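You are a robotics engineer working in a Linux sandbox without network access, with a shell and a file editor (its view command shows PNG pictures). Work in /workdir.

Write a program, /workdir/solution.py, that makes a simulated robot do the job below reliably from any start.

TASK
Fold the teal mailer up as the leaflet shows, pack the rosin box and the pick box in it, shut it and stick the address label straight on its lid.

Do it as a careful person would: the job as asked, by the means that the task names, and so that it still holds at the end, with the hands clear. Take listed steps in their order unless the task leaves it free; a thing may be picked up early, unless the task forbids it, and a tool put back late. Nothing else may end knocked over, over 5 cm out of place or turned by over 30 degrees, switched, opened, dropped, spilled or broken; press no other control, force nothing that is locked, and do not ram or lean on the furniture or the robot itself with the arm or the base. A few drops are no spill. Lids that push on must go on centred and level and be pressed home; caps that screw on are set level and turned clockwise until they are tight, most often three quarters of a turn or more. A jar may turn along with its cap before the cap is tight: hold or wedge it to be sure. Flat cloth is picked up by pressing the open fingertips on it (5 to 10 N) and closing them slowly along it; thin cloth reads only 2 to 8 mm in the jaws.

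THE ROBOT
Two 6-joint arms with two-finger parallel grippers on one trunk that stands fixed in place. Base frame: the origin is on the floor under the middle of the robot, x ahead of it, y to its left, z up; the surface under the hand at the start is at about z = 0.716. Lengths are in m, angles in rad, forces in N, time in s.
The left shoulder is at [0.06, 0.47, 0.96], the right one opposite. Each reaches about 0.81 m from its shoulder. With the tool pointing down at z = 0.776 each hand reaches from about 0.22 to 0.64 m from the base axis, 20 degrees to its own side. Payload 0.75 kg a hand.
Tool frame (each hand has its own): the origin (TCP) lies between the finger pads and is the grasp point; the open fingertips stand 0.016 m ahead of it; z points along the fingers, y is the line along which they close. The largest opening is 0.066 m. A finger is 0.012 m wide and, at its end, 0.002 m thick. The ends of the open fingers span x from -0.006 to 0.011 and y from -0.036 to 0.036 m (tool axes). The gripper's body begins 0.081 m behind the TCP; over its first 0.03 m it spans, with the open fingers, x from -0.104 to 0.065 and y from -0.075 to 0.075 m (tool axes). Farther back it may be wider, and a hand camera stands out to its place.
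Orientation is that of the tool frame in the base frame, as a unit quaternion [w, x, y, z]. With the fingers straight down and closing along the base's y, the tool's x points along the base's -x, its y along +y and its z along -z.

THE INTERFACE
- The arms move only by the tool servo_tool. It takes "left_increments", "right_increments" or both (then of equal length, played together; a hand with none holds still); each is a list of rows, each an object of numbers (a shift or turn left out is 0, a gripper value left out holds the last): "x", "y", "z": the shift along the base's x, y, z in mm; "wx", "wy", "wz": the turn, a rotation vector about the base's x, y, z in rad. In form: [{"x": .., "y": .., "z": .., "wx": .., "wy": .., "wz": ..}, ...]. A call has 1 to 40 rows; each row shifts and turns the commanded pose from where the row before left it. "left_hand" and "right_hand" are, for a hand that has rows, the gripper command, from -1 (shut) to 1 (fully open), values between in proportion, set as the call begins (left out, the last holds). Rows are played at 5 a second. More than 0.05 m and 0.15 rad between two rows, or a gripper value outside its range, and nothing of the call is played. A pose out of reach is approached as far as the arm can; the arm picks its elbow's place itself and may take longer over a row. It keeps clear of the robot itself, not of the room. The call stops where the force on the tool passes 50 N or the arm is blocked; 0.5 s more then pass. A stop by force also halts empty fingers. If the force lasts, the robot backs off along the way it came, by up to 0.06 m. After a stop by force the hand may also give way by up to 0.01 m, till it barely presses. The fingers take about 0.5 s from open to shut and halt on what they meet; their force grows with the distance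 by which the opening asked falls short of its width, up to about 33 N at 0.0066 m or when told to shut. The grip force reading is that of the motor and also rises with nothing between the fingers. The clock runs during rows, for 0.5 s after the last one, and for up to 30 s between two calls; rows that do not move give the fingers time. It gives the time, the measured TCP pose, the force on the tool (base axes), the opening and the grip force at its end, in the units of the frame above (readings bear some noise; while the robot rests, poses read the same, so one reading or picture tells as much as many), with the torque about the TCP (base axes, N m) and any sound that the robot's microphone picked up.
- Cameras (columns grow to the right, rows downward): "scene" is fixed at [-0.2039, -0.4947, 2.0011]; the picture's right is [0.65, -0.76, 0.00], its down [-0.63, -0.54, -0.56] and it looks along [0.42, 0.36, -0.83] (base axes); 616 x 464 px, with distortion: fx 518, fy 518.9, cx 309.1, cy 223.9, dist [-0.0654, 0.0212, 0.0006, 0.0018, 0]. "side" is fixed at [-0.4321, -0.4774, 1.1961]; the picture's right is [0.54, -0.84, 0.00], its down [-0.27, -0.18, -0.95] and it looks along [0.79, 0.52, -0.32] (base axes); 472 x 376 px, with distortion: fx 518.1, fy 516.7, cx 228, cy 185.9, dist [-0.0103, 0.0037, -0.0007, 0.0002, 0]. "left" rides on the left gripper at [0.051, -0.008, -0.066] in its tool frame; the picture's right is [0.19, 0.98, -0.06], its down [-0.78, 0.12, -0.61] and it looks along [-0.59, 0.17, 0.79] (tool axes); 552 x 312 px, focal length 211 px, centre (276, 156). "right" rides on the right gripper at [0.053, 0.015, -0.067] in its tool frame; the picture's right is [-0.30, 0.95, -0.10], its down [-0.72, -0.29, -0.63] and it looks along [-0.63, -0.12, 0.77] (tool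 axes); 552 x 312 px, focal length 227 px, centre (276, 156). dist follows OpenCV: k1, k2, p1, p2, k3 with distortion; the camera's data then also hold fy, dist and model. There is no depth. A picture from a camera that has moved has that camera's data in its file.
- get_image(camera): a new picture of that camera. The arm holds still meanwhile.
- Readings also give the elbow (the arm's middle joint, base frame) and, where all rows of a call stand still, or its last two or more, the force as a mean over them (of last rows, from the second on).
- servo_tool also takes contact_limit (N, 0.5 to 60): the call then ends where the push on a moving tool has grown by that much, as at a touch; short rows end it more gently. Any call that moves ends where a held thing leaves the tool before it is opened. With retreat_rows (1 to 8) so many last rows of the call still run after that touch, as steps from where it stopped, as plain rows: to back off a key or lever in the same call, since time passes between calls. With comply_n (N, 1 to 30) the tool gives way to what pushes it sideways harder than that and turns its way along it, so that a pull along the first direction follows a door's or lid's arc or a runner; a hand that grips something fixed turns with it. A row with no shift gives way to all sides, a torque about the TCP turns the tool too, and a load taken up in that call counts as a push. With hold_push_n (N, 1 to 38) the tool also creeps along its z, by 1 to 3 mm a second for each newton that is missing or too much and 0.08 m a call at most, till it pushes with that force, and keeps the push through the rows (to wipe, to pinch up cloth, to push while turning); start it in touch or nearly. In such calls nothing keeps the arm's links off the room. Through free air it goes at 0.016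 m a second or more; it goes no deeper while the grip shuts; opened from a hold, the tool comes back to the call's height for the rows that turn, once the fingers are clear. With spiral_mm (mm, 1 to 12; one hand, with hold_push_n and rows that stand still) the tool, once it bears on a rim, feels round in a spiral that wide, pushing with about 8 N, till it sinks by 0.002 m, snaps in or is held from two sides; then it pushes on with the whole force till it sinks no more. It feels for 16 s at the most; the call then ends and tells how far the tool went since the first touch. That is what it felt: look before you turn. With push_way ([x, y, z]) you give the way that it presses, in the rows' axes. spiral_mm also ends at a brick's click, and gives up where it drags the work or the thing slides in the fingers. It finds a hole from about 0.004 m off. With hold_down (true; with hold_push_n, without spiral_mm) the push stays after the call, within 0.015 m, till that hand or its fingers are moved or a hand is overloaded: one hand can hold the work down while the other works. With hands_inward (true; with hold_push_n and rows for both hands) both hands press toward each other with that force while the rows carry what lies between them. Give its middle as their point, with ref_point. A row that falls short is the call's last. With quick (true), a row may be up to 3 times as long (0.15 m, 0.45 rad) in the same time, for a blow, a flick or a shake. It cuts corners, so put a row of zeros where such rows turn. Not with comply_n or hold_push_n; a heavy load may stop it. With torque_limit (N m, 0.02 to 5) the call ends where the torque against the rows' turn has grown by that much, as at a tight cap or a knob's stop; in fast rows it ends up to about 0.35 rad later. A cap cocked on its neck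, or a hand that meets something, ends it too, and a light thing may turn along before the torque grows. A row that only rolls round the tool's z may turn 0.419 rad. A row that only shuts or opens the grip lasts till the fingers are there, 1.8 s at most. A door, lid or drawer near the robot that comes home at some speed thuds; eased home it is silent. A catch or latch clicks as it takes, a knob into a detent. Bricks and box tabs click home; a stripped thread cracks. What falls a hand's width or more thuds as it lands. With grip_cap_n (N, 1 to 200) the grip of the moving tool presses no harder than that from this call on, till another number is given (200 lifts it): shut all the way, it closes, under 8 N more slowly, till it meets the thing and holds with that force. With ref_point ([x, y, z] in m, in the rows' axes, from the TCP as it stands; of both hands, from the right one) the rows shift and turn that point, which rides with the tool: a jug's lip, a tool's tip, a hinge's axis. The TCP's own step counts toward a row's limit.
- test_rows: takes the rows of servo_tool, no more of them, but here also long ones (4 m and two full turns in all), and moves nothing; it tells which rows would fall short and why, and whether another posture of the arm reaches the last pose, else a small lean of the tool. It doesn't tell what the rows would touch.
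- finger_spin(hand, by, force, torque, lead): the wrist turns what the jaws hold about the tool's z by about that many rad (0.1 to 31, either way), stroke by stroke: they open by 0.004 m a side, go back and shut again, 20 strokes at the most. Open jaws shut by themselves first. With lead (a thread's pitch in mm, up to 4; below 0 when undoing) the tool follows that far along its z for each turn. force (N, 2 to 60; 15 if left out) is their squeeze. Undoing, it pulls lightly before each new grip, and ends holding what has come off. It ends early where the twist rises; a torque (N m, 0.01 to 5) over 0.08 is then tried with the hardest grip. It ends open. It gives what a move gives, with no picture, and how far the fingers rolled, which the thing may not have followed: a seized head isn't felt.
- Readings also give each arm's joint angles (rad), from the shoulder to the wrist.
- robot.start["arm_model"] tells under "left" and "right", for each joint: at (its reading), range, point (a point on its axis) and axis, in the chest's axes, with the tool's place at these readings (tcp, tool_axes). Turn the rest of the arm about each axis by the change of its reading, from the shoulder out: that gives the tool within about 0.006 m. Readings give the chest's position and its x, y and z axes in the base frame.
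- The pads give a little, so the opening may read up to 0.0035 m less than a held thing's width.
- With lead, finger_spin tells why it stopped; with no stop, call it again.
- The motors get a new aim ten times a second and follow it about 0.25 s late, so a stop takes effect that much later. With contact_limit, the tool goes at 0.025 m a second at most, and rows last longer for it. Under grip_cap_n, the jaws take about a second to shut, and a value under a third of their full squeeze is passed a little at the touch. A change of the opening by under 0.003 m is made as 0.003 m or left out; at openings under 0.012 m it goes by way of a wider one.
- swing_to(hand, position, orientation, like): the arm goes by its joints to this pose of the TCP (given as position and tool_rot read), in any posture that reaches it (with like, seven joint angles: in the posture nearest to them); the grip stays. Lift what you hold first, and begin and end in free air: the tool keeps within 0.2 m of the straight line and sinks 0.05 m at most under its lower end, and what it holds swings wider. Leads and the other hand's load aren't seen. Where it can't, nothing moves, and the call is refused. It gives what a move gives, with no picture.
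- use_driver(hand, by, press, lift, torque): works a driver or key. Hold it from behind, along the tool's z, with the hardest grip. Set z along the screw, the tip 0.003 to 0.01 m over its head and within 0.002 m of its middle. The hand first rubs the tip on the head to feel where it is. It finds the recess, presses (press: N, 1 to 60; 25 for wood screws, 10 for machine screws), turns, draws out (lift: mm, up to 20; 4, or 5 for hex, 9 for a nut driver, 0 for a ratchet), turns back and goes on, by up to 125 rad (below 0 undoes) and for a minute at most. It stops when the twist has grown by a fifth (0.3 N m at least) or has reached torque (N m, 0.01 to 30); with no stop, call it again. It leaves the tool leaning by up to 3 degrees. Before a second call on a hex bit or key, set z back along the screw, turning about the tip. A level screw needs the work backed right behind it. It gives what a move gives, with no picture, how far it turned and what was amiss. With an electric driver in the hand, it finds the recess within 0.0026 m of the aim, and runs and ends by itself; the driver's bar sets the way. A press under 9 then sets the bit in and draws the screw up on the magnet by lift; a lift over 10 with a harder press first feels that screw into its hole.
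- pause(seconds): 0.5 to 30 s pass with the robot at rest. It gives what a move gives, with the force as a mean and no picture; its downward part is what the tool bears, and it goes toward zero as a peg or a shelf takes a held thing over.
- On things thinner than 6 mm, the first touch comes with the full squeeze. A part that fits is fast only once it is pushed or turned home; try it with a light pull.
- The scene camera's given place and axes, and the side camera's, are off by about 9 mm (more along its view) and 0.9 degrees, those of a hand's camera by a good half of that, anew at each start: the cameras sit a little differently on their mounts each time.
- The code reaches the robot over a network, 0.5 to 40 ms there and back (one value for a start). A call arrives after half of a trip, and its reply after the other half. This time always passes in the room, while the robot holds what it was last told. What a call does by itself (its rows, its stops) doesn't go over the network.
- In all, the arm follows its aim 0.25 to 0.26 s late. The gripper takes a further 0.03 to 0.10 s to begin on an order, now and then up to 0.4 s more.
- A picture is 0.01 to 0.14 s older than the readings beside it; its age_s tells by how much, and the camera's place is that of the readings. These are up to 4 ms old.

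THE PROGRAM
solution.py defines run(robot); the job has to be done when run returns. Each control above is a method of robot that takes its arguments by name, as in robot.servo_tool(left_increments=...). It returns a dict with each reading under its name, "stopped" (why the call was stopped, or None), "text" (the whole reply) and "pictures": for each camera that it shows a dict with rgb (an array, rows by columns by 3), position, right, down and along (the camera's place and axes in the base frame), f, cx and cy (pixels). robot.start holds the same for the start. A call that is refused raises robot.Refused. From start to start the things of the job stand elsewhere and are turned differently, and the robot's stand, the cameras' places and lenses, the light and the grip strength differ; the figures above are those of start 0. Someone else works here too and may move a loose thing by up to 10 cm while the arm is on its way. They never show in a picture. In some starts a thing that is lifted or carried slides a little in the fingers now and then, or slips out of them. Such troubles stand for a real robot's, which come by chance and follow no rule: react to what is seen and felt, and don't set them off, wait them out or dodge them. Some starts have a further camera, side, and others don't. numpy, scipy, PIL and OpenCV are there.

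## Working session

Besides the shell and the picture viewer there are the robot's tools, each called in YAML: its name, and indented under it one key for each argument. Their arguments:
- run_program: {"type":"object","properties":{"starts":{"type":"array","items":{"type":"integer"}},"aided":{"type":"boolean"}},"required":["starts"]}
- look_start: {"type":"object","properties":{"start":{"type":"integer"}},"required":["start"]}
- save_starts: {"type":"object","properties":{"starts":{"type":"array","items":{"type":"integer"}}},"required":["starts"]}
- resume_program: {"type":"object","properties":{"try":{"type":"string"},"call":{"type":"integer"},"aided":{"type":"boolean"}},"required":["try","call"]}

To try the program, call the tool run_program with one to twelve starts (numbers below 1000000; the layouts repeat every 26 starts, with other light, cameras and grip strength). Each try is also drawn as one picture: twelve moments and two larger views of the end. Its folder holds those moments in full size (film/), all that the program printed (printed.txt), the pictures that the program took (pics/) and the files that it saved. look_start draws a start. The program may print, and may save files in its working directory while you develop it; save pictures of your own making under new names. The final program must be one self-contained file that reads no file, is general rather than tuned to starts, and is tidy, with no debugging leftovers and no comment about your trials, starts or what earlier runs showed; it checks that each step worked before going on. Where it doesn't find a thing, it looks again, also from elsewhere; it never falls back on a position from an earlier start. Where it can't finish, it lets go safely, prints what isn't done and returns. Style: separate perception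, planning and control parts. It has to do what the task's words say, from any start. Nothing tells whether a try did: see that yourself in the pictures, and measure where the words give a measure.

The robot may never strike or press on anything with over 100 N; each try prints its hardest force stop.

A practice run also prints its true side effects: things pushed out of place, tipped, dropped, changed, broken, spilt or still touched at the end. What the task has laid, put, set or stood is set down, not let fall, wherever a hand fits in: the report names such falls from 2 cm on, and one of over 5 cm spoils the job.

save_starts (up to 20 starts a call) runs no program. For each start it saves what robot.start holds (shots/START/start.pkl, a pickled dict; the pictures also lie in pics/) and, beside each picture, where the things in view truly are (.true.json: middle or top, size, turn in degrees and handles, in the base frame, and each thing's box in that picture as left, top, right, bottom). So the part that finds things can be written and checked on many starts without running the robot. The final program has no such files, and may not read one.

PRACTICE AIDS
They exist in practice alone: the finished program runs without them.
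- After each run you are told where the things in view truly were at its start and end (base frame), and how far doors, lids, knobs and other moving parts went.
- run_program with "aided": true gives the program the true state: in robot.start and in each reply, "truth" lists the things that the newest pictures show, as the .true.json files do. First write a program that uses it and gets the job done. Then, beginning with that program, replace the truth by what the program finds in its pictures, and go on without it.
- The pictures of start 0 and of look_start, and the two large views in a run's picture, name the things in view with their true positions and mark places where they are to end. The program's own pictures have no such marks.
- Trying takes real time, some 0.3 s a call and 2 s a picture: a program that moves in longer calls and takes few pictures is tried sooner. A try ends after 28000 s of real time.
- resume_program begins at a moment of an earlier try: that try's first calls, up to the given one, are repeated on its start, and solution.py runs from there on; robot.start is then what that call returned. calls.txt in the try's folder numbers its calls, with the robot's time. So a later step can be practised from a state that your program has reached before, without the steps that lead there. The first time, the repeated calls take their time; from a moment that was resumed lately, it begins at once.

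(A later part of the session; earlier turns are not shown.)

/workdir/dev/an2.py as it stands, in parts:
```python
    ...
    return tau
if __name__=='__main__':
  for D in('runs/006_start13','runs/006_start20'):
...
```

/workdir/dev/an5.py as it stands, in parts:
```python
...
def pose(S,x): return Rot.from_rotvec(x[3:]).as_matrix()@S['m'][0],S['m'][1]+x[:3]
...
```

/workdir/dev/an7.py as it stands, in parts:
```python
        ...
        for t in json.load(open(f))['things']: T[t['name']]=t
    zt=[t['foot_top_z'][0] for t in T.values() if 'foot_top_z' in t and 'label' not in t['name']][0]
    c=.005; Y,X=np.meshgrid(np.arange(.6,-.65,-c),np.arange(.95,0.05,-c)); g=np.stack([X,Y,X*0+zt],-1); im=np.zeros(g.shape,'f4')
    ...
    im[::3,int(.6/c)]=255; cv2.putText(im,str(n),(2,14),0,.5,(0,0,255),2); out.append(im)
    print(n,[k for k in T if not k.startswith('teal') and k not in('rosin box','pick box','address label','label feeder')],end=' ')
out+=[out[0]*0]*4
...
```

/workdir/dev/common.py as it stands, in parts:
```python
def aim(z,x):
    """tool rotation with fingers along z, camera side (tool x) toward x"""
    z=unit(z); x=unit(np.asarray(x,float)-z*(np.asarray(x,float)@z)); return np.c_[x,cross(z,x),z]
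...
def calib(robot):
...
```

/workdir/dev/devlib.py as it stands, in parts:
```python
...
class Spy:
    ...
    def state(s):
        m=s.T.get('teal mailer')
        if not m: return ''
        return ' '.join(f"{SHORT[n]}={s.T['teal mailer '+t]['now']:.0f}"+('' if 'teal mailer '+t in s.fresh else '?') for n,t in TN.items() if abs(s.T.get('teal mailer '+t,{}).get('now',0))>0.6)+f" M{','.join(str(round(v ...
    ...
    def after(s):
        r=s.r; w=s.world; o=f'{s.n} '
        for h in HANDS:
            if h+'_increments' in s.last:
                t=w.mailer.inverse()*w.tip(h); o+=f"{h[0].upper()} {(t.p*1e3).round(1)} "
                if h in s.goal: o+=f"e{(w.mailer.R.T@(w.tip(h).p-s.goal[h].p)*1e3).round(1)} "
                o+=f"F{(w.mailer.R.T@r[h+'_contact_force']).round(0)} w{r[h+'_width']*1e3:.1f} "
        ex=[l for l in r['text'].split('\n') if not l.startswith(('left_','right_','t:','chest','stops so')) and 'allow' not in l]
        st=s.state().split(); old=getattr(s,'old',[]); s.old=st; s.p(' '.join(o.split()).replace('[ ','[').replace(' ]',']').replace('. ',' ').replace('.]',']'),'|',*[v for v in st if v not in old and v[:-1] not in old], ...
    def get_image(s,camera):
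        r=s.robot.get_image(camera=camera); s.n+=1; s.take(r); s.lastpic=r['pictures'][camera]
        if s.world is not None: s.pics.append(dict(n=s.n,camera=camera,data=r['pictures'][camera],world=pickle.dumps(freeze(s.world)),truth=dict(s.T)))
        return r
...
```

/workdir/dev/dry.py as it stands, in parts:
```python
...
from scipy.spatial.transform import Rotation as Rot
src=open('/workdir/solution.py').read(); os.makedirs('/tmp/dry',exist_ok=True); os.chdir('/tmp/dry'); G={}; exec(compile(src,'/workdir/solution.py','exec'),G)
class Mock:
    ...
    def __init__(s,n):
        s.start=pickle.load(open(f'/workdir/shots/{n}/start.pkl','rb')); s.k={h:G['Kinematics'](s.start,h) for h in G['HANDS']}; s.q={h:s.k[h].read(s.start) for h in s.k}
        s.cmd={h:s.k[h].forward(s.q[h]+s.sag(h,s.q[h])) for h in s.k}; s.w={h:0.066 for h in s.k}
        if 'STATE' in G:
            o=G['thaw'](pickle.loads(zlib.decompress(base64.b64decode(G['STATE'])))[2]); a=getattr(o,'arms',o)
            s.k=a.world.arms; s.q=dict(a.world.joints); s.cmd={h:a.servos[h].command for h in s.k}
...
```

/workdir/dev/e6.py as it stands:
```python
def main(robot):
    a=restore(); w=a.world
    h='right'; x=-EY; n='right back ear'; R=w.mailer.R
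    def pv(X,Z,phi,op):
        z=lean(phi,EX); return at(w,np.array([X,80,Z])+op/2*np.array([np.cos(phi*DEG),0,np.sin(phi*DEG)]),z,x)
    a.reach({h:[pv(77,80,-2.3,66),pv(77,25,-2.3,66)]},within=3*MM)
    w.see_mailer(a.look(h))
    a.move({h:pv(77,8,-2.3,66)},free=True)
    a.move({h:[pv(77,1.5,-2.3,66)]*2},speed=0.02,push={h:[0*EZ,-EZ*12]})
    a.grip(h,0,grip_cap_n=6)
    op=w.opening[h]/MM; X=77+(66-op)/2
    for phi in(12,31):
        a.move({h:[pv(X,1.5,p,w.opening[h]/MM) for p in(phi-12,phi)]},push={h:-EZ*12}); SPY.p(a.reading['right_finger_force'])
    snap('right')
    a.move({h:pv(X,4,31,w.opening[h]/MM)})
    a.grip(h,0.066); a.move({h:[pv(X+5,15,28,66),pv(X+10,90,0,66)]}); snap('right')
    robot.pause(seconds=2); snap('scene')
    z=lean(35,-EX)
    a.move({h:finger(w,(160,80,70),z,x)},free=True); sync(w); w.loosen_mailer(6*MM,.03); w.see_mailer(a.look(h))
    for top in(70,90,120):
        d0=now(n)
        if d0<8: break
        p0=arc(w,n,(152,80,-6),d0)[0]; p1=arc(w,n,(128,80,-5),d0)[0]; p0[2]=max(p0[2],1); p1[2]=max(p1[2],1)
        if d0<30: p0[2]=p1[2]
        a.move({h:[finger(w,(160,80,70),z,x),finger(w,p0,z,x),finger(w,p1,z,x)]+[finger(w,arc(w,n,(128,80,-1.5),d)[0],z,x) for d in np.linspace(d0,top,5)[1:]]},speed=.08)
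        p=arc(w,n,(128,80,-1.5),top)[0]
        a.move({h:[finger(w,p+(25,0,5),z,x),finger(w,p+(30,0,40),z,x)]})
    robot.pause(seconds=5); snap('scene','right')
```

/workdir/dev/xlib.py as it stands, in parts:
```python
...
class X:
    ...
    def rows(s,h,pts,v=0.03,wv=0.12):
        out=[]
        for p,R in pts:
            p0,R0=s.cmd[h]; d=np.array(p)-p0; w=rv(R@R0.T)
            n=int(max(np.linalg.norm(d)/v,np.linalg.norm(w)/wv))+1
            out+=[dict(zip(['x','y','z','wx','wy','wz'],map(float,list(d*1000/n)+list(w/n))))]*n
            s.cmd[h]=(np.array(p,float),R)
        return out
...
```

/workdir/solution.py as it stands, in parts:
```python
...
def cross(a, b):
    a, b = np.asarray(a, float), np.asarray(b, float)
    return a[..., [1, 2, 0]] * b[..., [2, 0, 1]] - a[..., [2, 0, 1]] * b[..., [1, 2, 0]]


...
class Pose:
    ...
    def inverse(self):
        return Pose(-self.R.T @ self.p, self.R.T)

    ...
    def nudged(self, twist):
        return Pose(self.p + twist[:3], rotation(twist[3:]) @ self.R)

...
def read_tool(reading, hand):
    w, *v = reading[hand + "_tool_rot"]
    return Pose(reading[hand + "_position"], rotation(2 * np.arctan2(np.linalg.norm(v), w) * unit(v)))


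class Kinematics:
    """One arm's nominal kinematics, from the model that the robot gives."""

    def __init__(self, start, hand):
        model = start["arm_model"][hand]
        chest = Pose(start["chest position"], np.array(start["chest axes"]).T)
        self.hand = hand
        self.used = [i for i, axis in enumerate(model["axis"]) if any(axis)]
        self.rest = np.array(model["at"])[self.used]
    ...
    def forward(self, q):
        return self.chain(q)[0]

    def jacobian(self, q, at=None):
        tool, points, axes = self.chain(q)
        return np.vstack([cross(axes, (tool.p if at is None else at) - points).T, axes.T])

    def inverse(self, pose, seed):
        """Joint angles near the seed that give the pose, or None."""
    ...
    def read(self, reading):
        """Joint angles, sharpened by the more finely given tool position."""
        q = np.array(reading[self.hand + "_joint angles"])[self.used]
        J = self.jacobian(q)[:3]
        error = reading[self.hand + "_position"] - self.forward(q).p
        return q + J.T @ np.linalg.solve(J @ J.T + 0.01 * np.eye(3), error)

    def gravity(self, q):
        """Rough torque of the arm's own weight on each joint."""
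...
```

View /workdir/v/a.png

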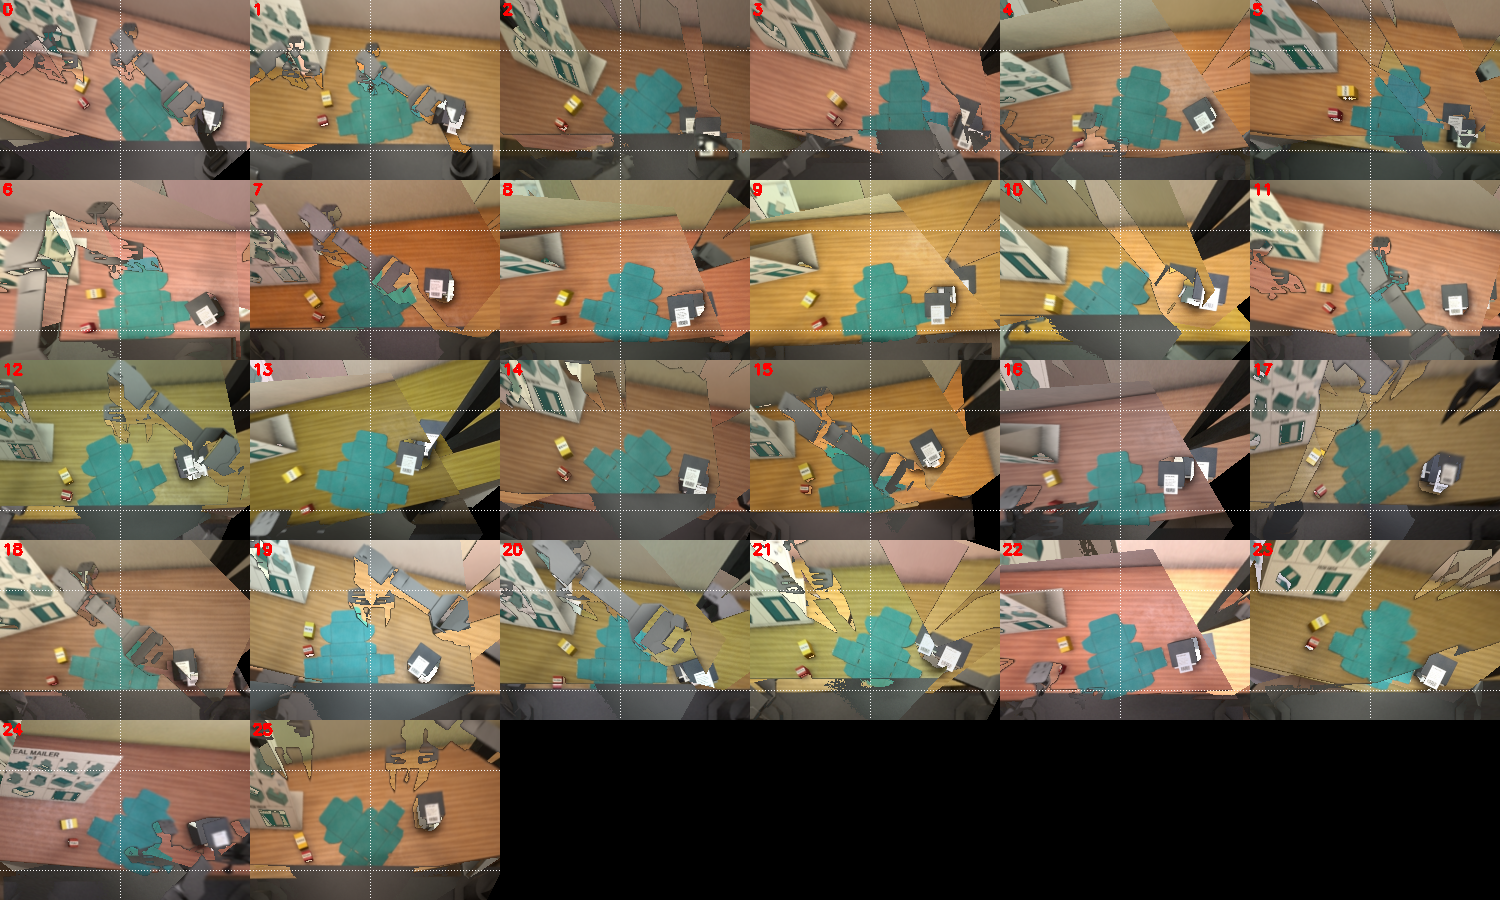

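```bash
cd /workdir
cat > dev/sim.py <<'E'
"""My own rough stand-in for the robot, for checking paths. usage: sim.py start [key=value..]"""
import sys,os,glob,json,pickle,time,base64,zlib,numpy as np,cv2,mujoco
from scipy.spatial.transform import Rotation as Rot
from scipy.spatial import ConvexHull
OPT=dict(ratio=.545,band=10,stiff=.32,mu=1.,mut=.45,err=0.,seed=0,src='/workdir/solution.py',out='/tmp/sim',resume='',call=0)
for kv in sys.argv[2:]:
    k,v=kv.split('='); OPT[k]=type(OPT.get(k,''))(v)
G={}; exec(compile(open(OPT['src']).read(),OPT['src'],'exec'),G); G['OPT']=OPT
Pose,PANELS,CREASES,HANDS,DEG,MM=(G[k] for k in'Pose PANELS CREASES HANDS DEG MM'.split())
f=lambda v:' '.join(f'{x:.6g}' for x in np.ravel(v)); quat=lambda R:f(Rot.from_matrix(R).as_quat()[[3,0,1,2]])
def truth_of(n):
    T={}
    for g in glob.glob(f'/workdir/shots/{n}/pics/*.true.json'):
        for t in json.load(open(g))['things']: T[t['name']]=t
    return T
def build(start,T,kin):
    assets=[]; DARK='.12 .12 .13 1'
    def mesh(name,pts,rgba,extra=''):
        assets.append(f'<mesh name="{name}" vertex="{f(pts)}"/>'); return f'<geom name="{name}" type="mesh" mesh="{name}" rgba="{rgba}" {extra}/>'
    def box(name,lo,hi,rgba=DARK,extra=''):
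        lo,hi=np.array(lo,float),np.array(hi,float); return f'<geom name="{name}" type="box" pos="{f((lo+hi)/2)}" size="{f(abs(hi-lo)/2)}" rgba="{rgba}" {extra}/>'
    m=T['teal mailer']; zt=m['foot_top_z'][0]; yq=lambda t:quat(Rot.from_euler('z',t['yaw'],degrees=True).as_matrix())
    W=f'<geom name="table" type="plane" pos="0 0 {zt}" size="2 2 1" rgba=".75 .52 .36 1" friction="{OPT["mut"]}"/>'+box('deck',(-.3,-.6,.78),(.172,.6,.82))
    def panel(n,origin):
        p=PANELS[n]; o=p.outline.copy(); s=''; at=p.pivot if p.parent else np.zeros(3)
        if p.parent:
            rad=np.cross([0,0,1],p.axis); on=abs((o-p.pivot)@rad)<1e-5; L=np.ptp(o[on]@p.axis); k=OPT['stiff']*L
            s=f'<joint name="{n}" axis="{f(p.axis)}" range="-2.2 2.97" stiffness="{k}" frictionloss="{k*OPT["band"]*DEG}" damping="{k*.06}" armature="2e-5" solreffriction=".004 1" solimpfriction=".9999 .9999 .001" solreflimit=".004 1" solimplimit=".99 .99 .001"/>'
        s+=mesh(n,np.vstack([o-at+[0,0,z] for z in(-.00145,.00145)]),'.16 .58 .56 1',f'density="170" friction="{min(.4,OPT["mut"])}" contype="2" conaffinity="15"')
        return f'<body name="{n}" '+(f'pos="{f(at-origin)}">' if p.parent else f'pos="{f(m["centre"][:2])} {zt+.0015}" quat="{yq(m)}"><freejoint/>')+s+''.join(panel(c,at) for c in CREASES if PANELS[c].parent==n)+'</body>'
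    W+=panel('floor',0)
    for n,c,mass in(('rosin box','.62 .1 .1 1',.03),('pick box','.92 .76 .1 1',.04),('label feeder','.2 .2 .22 1',.8)):
        t=T[n]; h=np.array(t['size'])/2
        W+=f'<body name="{n}" pos="{f(t["centre"][:2])} {zt+h[2]}" quat="{yq(t)}">'+('<freejoint/>' if mass<.5 else '')+box(n,-h,h,c,f'mass="{mass}" friction=".45" conaffinity="15"')
        W+=(box('label',(-.03,-.0825,h[2]),(.03,.0025,h[2]+.0006),'.95 .95 .95 1','conaffinity="15"') if mass>.5 else box(n+' band',(-h[0]*.9,-h[1]*.35,h[2]),(h[0]*.9,h[1]*.35,h[2]+.0002),'.95 .95 .92 1','contype="0" conaffinity="0" mass="0"'))+'</body>'
    act=eq=''
    for h,bit in zip(HANDS,(4,8)):
        k=kin[h]; H=h[0].upper(); col=f'contype="{bit}" conaffinity="{15-bit}" mass="0" friction="{OPT["mu"]}"'; prev=np.zeros(3); KP=[100,265,227,78,37,10.]
        for i in range(6):
            W+=f'<body pos="{f(k.points[i]-prev)}" gravcomp="1"><inertial pos="0 0 0" mass=".3" diaginertia=".001 .001 .001"/><joint name="{h}{i}" axis="{f(k.axes[i])}" damping="{KP[i]*.1}" armature="{KP[i]*.0015}" frictionloss="{KP[i]*[2.5,19,8,4,4,5][i]*1e-3*[1,.55,.8,1,1,1][i]}" solimpfriction=".9999 .9999 .001"/>'; prev=k.points[i]
            act+=f'<position joint="{h}{i}" kp="{KP[i]*[1,.55,.8,1,1,1][i]}"/>'
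            if i in(1,2): W+=f'<geom name="{H}.arm{i}" type="box" size=".02 .02" fromto="0 0 0 {f(k.points[2*i]-prev)}" rgba="{DARK}" {col}/>'
        tip=k.tool*G['TIP']; W+=f'<body name="{h} tip" pos="{f(tip.p-prev)}" quat="{quat(tip.R)}">'; cy=-8 if h=='left' else 14
        for n,lo,hi in(('rail',(-20,-75,-112),(20,75,-90)),('cam',(42,cy-10,-103),(63,cy+10,-84)),('motor',(-38,-19,-146),(10,19,-112)),('bracket',(-115,-25,-149),(-62,25,-112)),('wrist',(-28,-28,-235),(28,28,-146))):
            W+=box(f'{H}.{n}',np.array(lo)*MM,np.array(hi)*MM,DARK,col)
        for s,nm in((1,'p'),(-1,'m')):
            pts=[(x,s*y,0) for x in(-5,5) for y in(-.18,1.2)]+[(x,s*y,-58) for x in(-25,16.8) for y in(5,26)]+[(x,s*y,-90) for x in(-20,17) for y in(5,26)]
            W+=f'<body gravcomp="1"><inertial pos="0 0 0" mass=".05" diaginertia="1e-5 1e-5 1e-5"/><joint name="{h}{nm}" type="slide" axis="0 {s} 0" range="0 .033" damping="40" armature=".2"/>'+mesh(f'{H}.f{nm}',np.array(pts)*MM,DARK,col)+'</body>'
        W+='</body>'*7; eq+=f'<joint joint1="{h}p" joint2="{h}m" solref=".004 1" solimp=".99 .99 .001"/>'; act+=f'<position joint="{h}p" kp="20000" forcerange="-66 66"/>'
    return mujoco.MjModel.from_xml_string(f'<mujoco><compiler angle="radian"/><option timestep=".002" integrator="implicitfast" cone="elliptic" impratio="10" tolerance="1e-7"/><default><geom solref=".005 1" solimp=".98 .995 .001" conaffinity="0"/></default><asset>{"".join(assets)}</asset><worldbody>{W}</worldbody><equality>{eq}</equality><actuator>{act}</actuator></mujoco>'),zt
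class Sim:
    class Refused(Exception): pass
    def __init__(s,n):
        s.start=st=pickle.load(open(f'/workdir/shots/{n}/start.pkl','rb')); s.T={**truth_of(13),**truth_of(n)}; s.k={h:G['Kinematics'](st,h) for h in HANDS}
        if 'at' in OPT: x,y,yaw=eval(OPT['at']); s.T['teal mailer'].update(centre=[x,y,0],yaw=yaw)
        if 'feeder' in OPT: x,y,yaw=eval(OPT['feeder']); s.T['label feeder'].update(centre=[x,y,0],yaw=yaw)
        s.m,s.zt=build(st,s.T,s.k); m=s.m; s.d=mujoco.MjData(m); rng=np.random.default_rng(OPT['seed']+int(n))
        s.qa={h:m.joint(h+'0').qposadr[0] for h in HANDS}; s.cq=np.array([m.joint(c).qposadr[0] for c in CREASES]); s.cj=np.array([m.joint(c).id for c in CREASES]); s.k0=m.jnt_stiffness[s.cj].copy()
        s.off={h:rng.normal(size=6)*[.01,.015,.015,.02,.02,.02]*OPT['err'] for h in HANDS}; s.set=np.zeros(len(CREASES)); s.lock=set(); s.aim={}; s.cmd={}; s.cap={h:33 for h in HANDS}; s.want={h:.033 for h in HANDS}; s.n=0; s.film={}; s.saves={}
        s.cam={c:G['View'](c,p).stated for c,p in st['pictures'].items()}; s.camerr={c:rng.normal(size=6)*([.003]*3+[.005]*3)*OPT['err'] for c in s.cam}
        for i,h in enumerate(HANDS):
            q=s.k[h].read(st); s.cam[h]=s.k[h].forward(q).inverse()*s.cam[h]; s.aim[h]=q+s.sag(h,q); s.cmd[h]=s.k[h].forward(s.aim[h])
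            s.d.qpos[s.qa[h]:s.qa[h]+8]=np.r_[q+s.off[h]-s.k[h].rest,.033,.033]; s.d.ctrl[7*i:7*i+7]=s.d.qpos[s.qa[h]:s.qa[h]+7]
        mujoco.mj_forward(m,s.d); s.names=[m.geom(i).name for i in range(m.ngeom)]; s.faces=[]
        for g in range(m.ngeom):
            if m.geom_type[g]==0: V=np.array([(x,y,z) for x in(.16,.78) for y in(-.7,.7) for z in(0,-.03)])
            elif m.geom_type[g]==6: V=np.array([(x,y,z) for x in(-1,1) for y in(-1,1) for z in(-1,1)])*m.geom_size[g]
            else: i=m.geom_dataid[g]; V=m.mesh_vert[m.mesh_vertadr[i]:][:m.mesh_vertnum[i]].astype(float)
            seen=set()
            for e in ConvexHull(V).equations:
                on=tuple(np.flatnonzero(abs(V@e[:3]+e[3])<2e-6))
                if on in seen: continue
                seen.add(on); P=V[list(on)]; u=P[0]-P.mean(0); P=P[np.argsort(np.arctan2((P-P.mean(0))@np.cross(e[:3],u),(P-P.mean(0))@u))]; s.faces.append((g,P,e[:3]))
        st.update(s.read(),pictures={c:s.picture(c) for c in s.cam})
    KEEP='set lock aim cmd cap want n'.split()
    def save(s): s.saves[s.n]=pickle.dumps((s.d.qpos.copy(),s.d.ctrl.copy(),s.d.time,G['freeze']({k:getattr(s,k) for k in s.KEEP})))
    def load(s,b): s.d.qpos[:],s.d.ctrl[:],s.d.time,o=pickle.loads(b); s.__dict__.update(G['thaw'](o)); s.creases(0); mujoco.mj_forward(s.m,s.d); s.start={**s.start,**s.read(),'pictures':s.start['pictures']}
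    def sag(s,h,q): return -np.array([0,3.6,1,15,3,0])*1e-3*s.k[h].gravity(q)
    def q(s,h): return s.d.qpos[s.qa[h]:s.qa[h]+6]+s.k[h].rest-s.off[h]
    def body(s,n): b=s.d.body(n); return Pose(b.xpos,b.xmat.reshape(3,3).copy())
    def truth(s):
        o=[dict(name='teal mailer '+G['TN'][c],now=s.d.qpos[a]/DEG) for c,a in zip(CREASES,s.cq)]
        for n in('floor','rosin box','pick box','label feeder'):
            b=s.body(n); nm='teal mailer' if n=='floor' else n; o.append(dict(name=nm,centre=b.p,yaw=b.yaw/DEG,tilt=round(np.arccos(min(1,b.R[2,2]))/DEG),size=s.T[nm]['size']))
        return o+[dict(name='address label',centre=b([0,-.04,.038]),yaw=b.yaw/DEG,tilt=0,size=[.06,.085,0])]
    def force(s,h):
        a=s.m.joint(h+'0').dofadr[0]; return -np.linalg.lstsq(s.k[h].jacobian(s.q(h)).T,s.d.qfrc_actuator[a:a+6],rcond=.02)[0][:3]
    def read(s,text='',stopped=None):
        r=dict(stopped=stopped,text=text,pictures={},truth=s.truth(),t=s.d.time)
        for i,h in enumerate(HANDS):
            t=s.k[h].forward(s.q(h)); r.update({h+'_position':t.p,h+'_tool_rot':Rot.from_matrix(t.R).as_quat()[[3,0,1,2]],h+'_joint angles':np.insert(s.q(h),2,0),h+'_width':max(0,2*s.d.qpos[s.qa[h]+6]),h+'_contact_force':s.force(h),h+'_moment':[0,0,0],h+'_finger_force':abs(s.d.actuator_force[7*i+6])/2})
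        return r
    def creases(s,dt):
        q=s.d.qpos[s.cq]; r=OPT['ratio']; e=q-s.set
        s.set=np.where(e>29*DEG,np.maximum(s.set,np.minimum(r*(q-29*DEG),q-29*DEG)),np.where(e<-38*DEG,np.minimum(s.set,np.maximum(r*(q+29*DEG),q+38*DEG)),s.set))
        s.set+=np.where(abs(e)>29*DEG,np.sign(e)*np.maximum(0,(r*.97*q-s.set)*np.sign(e)),0)*dt/12; s.m.qpos_spring[s.cq]=s.set; s.m.jnt_stiffness[s.cj]=s.k0; said=''
        for side,sg in(('left',-1),('right',1)):
            ix=[CREASES.index(f'{side} {p}') for p in('outer','top','inner')]; end=s.body('floor').inverse()(s.body(side+' inner')([sg*.0588,0,0]))
            if side not in s.lock and sg*end[0]>.0845 and end[2]<.008 and q[ix].sum()>4.4: s.lock.add(side); said+='\nclick'
            if side in s.lock: s.m.qpos_spring[s.cq[ix]]=np.pi/2; s.m.jnt_stiffness[s.cj[ix]]=1
        return said
    def play(s,goal,T,touch):
        d=s.d; was=dict(s.aim); n=max(1,round(T/.04)); said=''
        for j in range(n):
            for i,h in enumerate(HANDS):
                if h in goal: s.aim[h]=was[h]+(goal[h]-was[h])*(j+1)/n; d.ctrl[7*i:7*i+6]=s.aim[h]-s.sg[h]+s.off[h]-s.k[h].rest
                d.ctrl[7*i+6]+=np.clip(s.want[h]-d.ctrl[7*i+6],-.003,.003); s.m.actuator_forcerange[7*i+6,0]=-2*s.cap[h]
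            mujoco.mj_step(s.m,d,20); said+=s.creases(.04); F=np.zeros(6); tot={}
            for c,g in enumerate(d.contact.geom):
                a,b=sorted(s.names[i] for i in g)
                if a[1]=='.' or 'label' in a+b or 'deck' in(a,b): mujoco.mj_contactForce(s.m,d,c,F); tot[a,b]=tot.get((a,b),0)+F[0]
            for k,v in tot.items(): touch[k]=max(v,touch.get(k,0))
        return said
    def servo_tool(s,**kw):
        s.save(); s.n+=1; rows={h:kw[h+'_increments'] for h in HANDS if h+'_increments' in kw}; text=''; touch={}; stopped=None; s.sg={}; assert len({len(r) for r in rows.values()})==1
        for h in rows:
            assert 1<=len(rows[h])<=40
            if h+'_hand' in kw: s.want[h]=(kw[h+'_hand']+1)*.0165-(.0033 if kw[h+'_hand']==-1 else 0)
            if 'grip_cap_n' in kw: s.cap[h]=min(33,kw['grip_cap_n'])
        for i in range(len(rows[h])):
            goal={}
            for h in rows:
                t=np.array([rows[h][i].get(k,0) for k in('x','y','z','wx','wy','wz')])*[1e-3,1e-3,1e-3,1,1,1]; assert np.linalg.norm(t[:3])<=.05 and np.linalg.norm(t[3:])<=.15
                k=s.k[h]; c=s.cmd[h].nudged(t); q=k.inverse(c,s.aim[h]); o=s.d.qpos[s.qa[h]+6]/MM
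                P=(c*G['TIP'])(np.array([(x,y,z) for x in(-20,20) for y,z in((75,-90),(-75,-90),(75,-112),(-75,-112),(o+26,-58),(-o-26,-58))]+[(63,0,-90),(-115,25,-112),(-115,-25,-112),(-115,0,-149)])*MM)
                if q is None: text+=f'\nLIMIT out of reach {h} stretched'
                elif np.any(q<k.limits[:,0]) or np.any(q>k.limits[:,1]) or abs(q-s.aim[h]).max()>.7: text+=f'\nLIMIT out of reach {h} {q.round(2)}'
                elif np.any((P[:,0]<.178)&(P[:,2]<.825)): text+=f'\nLIMIT out of reach {h} deck'
                else: goal[h]=q; s.cmd[h]=c; s.sg[h]=s.sag(h,q)
            text+=s.play(goal,.2,touch); s.film[s.n,i]=s.d.qpos.copy()
            if any(np.linalg.norm(s.force(h))>50 for h in rows) and max(touch.values(),default=0)>30:
                stopped='force'; text+='\nFORCE STOP'
                for h in rows: s.aim[h]=s.q(h)+s.sg[h]; s.cmd[h]=s.k[h].forward(s.aim[h])
                s.play({h:s.aim[h] for h in rows},.1,touch)
            if 'LIMIT' in text or stopped: break
        text+=s.play({},.5,touch); s.film[s.n,99]=s.d.qpos.copy(); sh=lambda n:G['SHORT'].get(n,n); by={}
        for (a,b),v in touch.items():
            if v>.05: a=a[0] if a[1:3]=='.f' else '!'+a; by[a,b]=max(v,by.get((a,b),0))
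        return s.read(text+'\n{'+' '.join(f'{sh(a)}:{sh(b)}{v:.0f}' for (a,b),v in sorted(by.items()))+'}',stopped)
    def pause(s,seconds): s.save(); s.n+=1; return s.read(s.play({},seconds,{}))
    def render(s,pose,fo,cx,cy,w,h,skip=(),lines=False):
        im=np.full((h,w,3),(150,140,120),'f4'); zb=np.zeros((h,w),'f4'); light=np.array([-.3,.4,.87]); d=s.d
        for g,P,n in s.faces:
            if s.names[g] in skip: continue
            R=d.geom_xmat[g].reshape(3,3); nw=R@n; Q=(P@R.T+d.geom_xpos[g]-pose.p)@pose.R; nc=nw@pose.R; off=Q[0]@nc
            if off>-1e-6 or Q[:,2].max()<.012: continue
            if Q[:,2].min()<.01:
                o=[]
                for a,b in zip(Q,np.roll(Q,-1,0)):
                    if a[2]>=.01: o.append(a)
                    if (a[2]>=.01)!=(b[2]>=.01): o.append(a+(b-a)*(.01-a[2])/(b[2]-a[2]))
                Q=np.array(o)
            U=Q[:,:2]/Q[:,2:]*fo+[cx,cy]; x0,y0=np.clip(U.min(0).astype(int),0,[w,h]); x1,y1=np.clip(U.max(0).astype(int)+2,0,[w,h])
            if x1<=x0 or y1<=y0: continue
            xs,ys=np.arange(x0,x1,dtype='f4')[None],np.arange(y0,y1,dtype='f4')[:,None]; dist=np.full((y1-y0,x1-x0),9,'f4')
            for a,b in zip(U,np.roll(U,-1,0)): e=((b-a)/(np.hypot(*(b-a))+1e-9)).tolist(); dist=np.minimum(dist,(xs-float(a[0]))*e[1]-(ys-float(a[1]))*e[0])
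            iz=(nc[0]*(xs-cx)/fo+nc[1]*(ys-cy)/fo+nc[2])/off; k=(dist>=0)&(iz>zb[y0:y1,x0:x1]); zb[y0:y1,x0:x1][k]=iz[k]; c=s.m.geom_rgba[g,:3]*255*(.78+.25*nw@light)
            im[y0:y1,x0:x1][k]=c*(2.5 if lines and s.names[g][1]=='.' else 1)
            if lines: im[y0:y1,x0:x1][k&(dist<.6)]*=.6
        return im.clip(0,255).astype('u1')
    def picture(s,c):
        p=s.start['pictures'][c]; h,w=p['rgb'].shape[:2]; st=s.cam[c]; tr=st.nudged(s.camerr[c])
        if c in HANDS: st=s.k[c].forward(s.q(c))*st; tr=s.k[c].forward(s.q(c)+s.off[c])*tr
        return dict(rgb=s.render(tr,p['f'],p['cx'],p['cy'],w,h,(c[0].upper()+'.cam',)),f=p['f'],cx=p['cx'],cy=p['cy'],position=st.p,right=st.R[:,0],down=st.R[:,1],along=st.R[:,2])
    def get_image(s,camera):
        if camera not in s.cam: raise s.Refused(camera)
        s.save(); s.n+=1; return dict(pictures={camera:s.picture(camera)},truth=s.truth())
if __name__=='__main__':
    t0=time.time(); sim=Sim(sys.argv[1])
    if 'show' in OPT:
        film=pickle.load(open(OPT['out']+'/film.pkl','rb')); out=[]
        for key in OPT['show'].split(','):
            n,i=(key.split('.')+['99'])[:2]; sim.d.qpos[:]=film.get((int(n),int(i)),film[int(n),99]); mujoco.mj_forward(sim.m,sim.d); M=sim.body('floor'); col=[]
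            for eye in eval(OPT.get('eyes','[(3,-5,3),(6,0,.7)]')):
                c=M.p+[0,0,.06]+np.array(eval(OPT.get('aim','0,0,0')))*MM@M.R.T; z=-G['unit'](G['rotation']([0,0,M.yaw])@np.array(eye,float)); x=G['unit'](np.cross(z,[0,0,1])); im=sim.render(Pose(c-z*1.5,np.c_[x,np.cross(z,x),z]),1350*float(OPT.get('zoom',1)),170,140,340,260,('deck','L.arm1','R.arm1','L.arm2','R.arm2','label feeder','label'),True)[:,:,::-1].copy()
                cv2.putText(im,key,(2,14),0,.5,(0,0,255),1); col.append(im)
            out.append(np.vstack(col))
        cv2.imwrite('/workdir/v/a.png',np.hstack(out)); sys.exit()
    if OPT['resume']:
        sim.load(pickle.load(open(OPT['resume']+'/saves.pkl','rb'))[OPT['call']]); G['STATE']=pickle.load(open(OPT['resume']+'/ck.pkl','rb'))[OPT['call']]
    os.makedirs(OPT['out'],exist_ok=True); os.chdir(OPT['out']); [os.remove(g) for g in glob.glob('*.jpg')]
    G['run'](sim); sim.save(); pickle.dump(sim.saves,open('saves.pkl','wb')); pickle.dump(sim.film,open('film.pkl','wb'))
    print(f'sim {sim.d.time:.0f}s real {time.time()-t0:.0f}s calls {sim.n} END',G['SPY'].state())
E
cat > dev/e0.py <<'E'
def main(robot): calib(robot)
E
cat src/*.py dev/devlib.py dev/common.py dev/e0.py > /tmp/s.py; export OMP_NUM_THREADS=1 OPENBLAS_NUM_THREADS=1; python3 dev/sim.py 13 src=/tmp/s.py out=/tmp/cal err=1; tail -8 /tmp/cal/log.txt | cut -c1-200
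cat src/*.py dev/devlib.py dev/common.py dev/e6.py > /tmp/s.py;  python3 dev/sim.py 13 src=/tmp/s.py err=1 resume=/tmp/cal call=37; cut -c1-200 /tmp/sim/log.txt | head -20
```

```text
sim 54s real 7s calls 37 END  M331,14,727/-101
31 R [100.4 -30.3 59.2] e[0.4 -0.3 -0.8] F[0 1 7] w66.0 |  {}
32 see right 190 0.88 est [331.4  11.2 723.7] -101.0 dtip [ 0.4  0.1 -0.1] 
33 R [119.8 80 60.4] e[-0.2 0 0.4] F[-1 0 8] w66.0 |  {}
34 see right 149 0.9 est [331.2  11.2 723.6] -101.0 dtip [ 0.1 -0.2 -0.5] 
35 R [129.6 20.3 91] e[-0.4 0.3 1] F[14 -6 3] w66.0 |  {}
36 see right 77 0.93 est [331.2  11.2 723.6] -101.0 dtip [-0.  -0.  -0.2] 
37 R [311.6 28.9 255.5] e[0.1 -0.2 -0.9] F[-11 9 1] w66.0 |  {}
servo [ 0.   0.   0.   0.   0.   0.   2.4 20.   8.8  4.4  4.6  5.4  0.   3.5  1.8 15.6  1.8 -0.4]
sim 77s real 3s calls 56 END  M334,32,727/-101
38 R [111.5 78.9 22.3] e[1.5 -1.1 -1.4] F[-0 1 6] w66.0 | M331,14,727/-101  {}
39 see right 84 0.76 est [331.1  11.3 723.6] -101.1 dtip [-0.7  0.3  0. ] 
40 R [109.9 80 6.4] e[-0.1 -0 -0.3] F[13 -8 7] w66.0 |  {}
41 R [110.1 79.8 -0] e[0.2 -0.2 -0.2] F[-4 3 12] w66.0 |  {R:back16 R:table4}
42 R [109.2 79.7 -0] e[-0.8 -0.3 -0.2] F[-4 3 12] w60.3 | M331,13,727/-101  {R:back14 R:RBE10 R:table8}
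43 R [112 79 7.4] e[2.7 -1 -0.3] F[18 -10 14] w40.7 | RBE=15 M331,18,727/-101  {R:back11 R:RBE9}
6.0
44 R [99.5 80.8 16.4] e[2.2 0.8 4.4] F[41 -20 18] w33.1 | RBE=31 M335,30,727/-101  LIMIT out of reach right [ 0.92  1.27  0.55 -0.24  1.79  1.12] {R:RBE12}
6.0
45 snap right | RBE=31 M335,30,727/-101
46 R [99.7 80.8 16.2] e[5.6 0.8 3.7] F[38 -19 17] w32.8 | RBE=30  LIMIT out of reach right [ 0.92  1.28  0.53 -0.23  1.78  1.12] {R:RBE12}
47 R [104.3 81.5 17.7] e[10.2 1.5 5.2] F[18 -8 17] w64.8 | M336,35,727/-101  {R:RBE26}
48 R [123.3 76.7 69.9] e[0.4 -3.3 -20.1] F[-14 8 -4] w66.0 | M334,32,727/-101  {R:RBE17}
49 snap right |  M334,32,727/-101
50 pause ['']
51 snap scene |  M334,32,727/-101
52 R [133.2 77.1 68] e[0.2 -2.9 -20.9] F[-10 9 -5] w66.0 |  {}
53 see right 163 0.93 est [334.3  28.6 723.4] -101.4 dtip [17.3  1.3  0.5] 
54 pause ['']
56 snap scene right |  M334,32,727/-101
```

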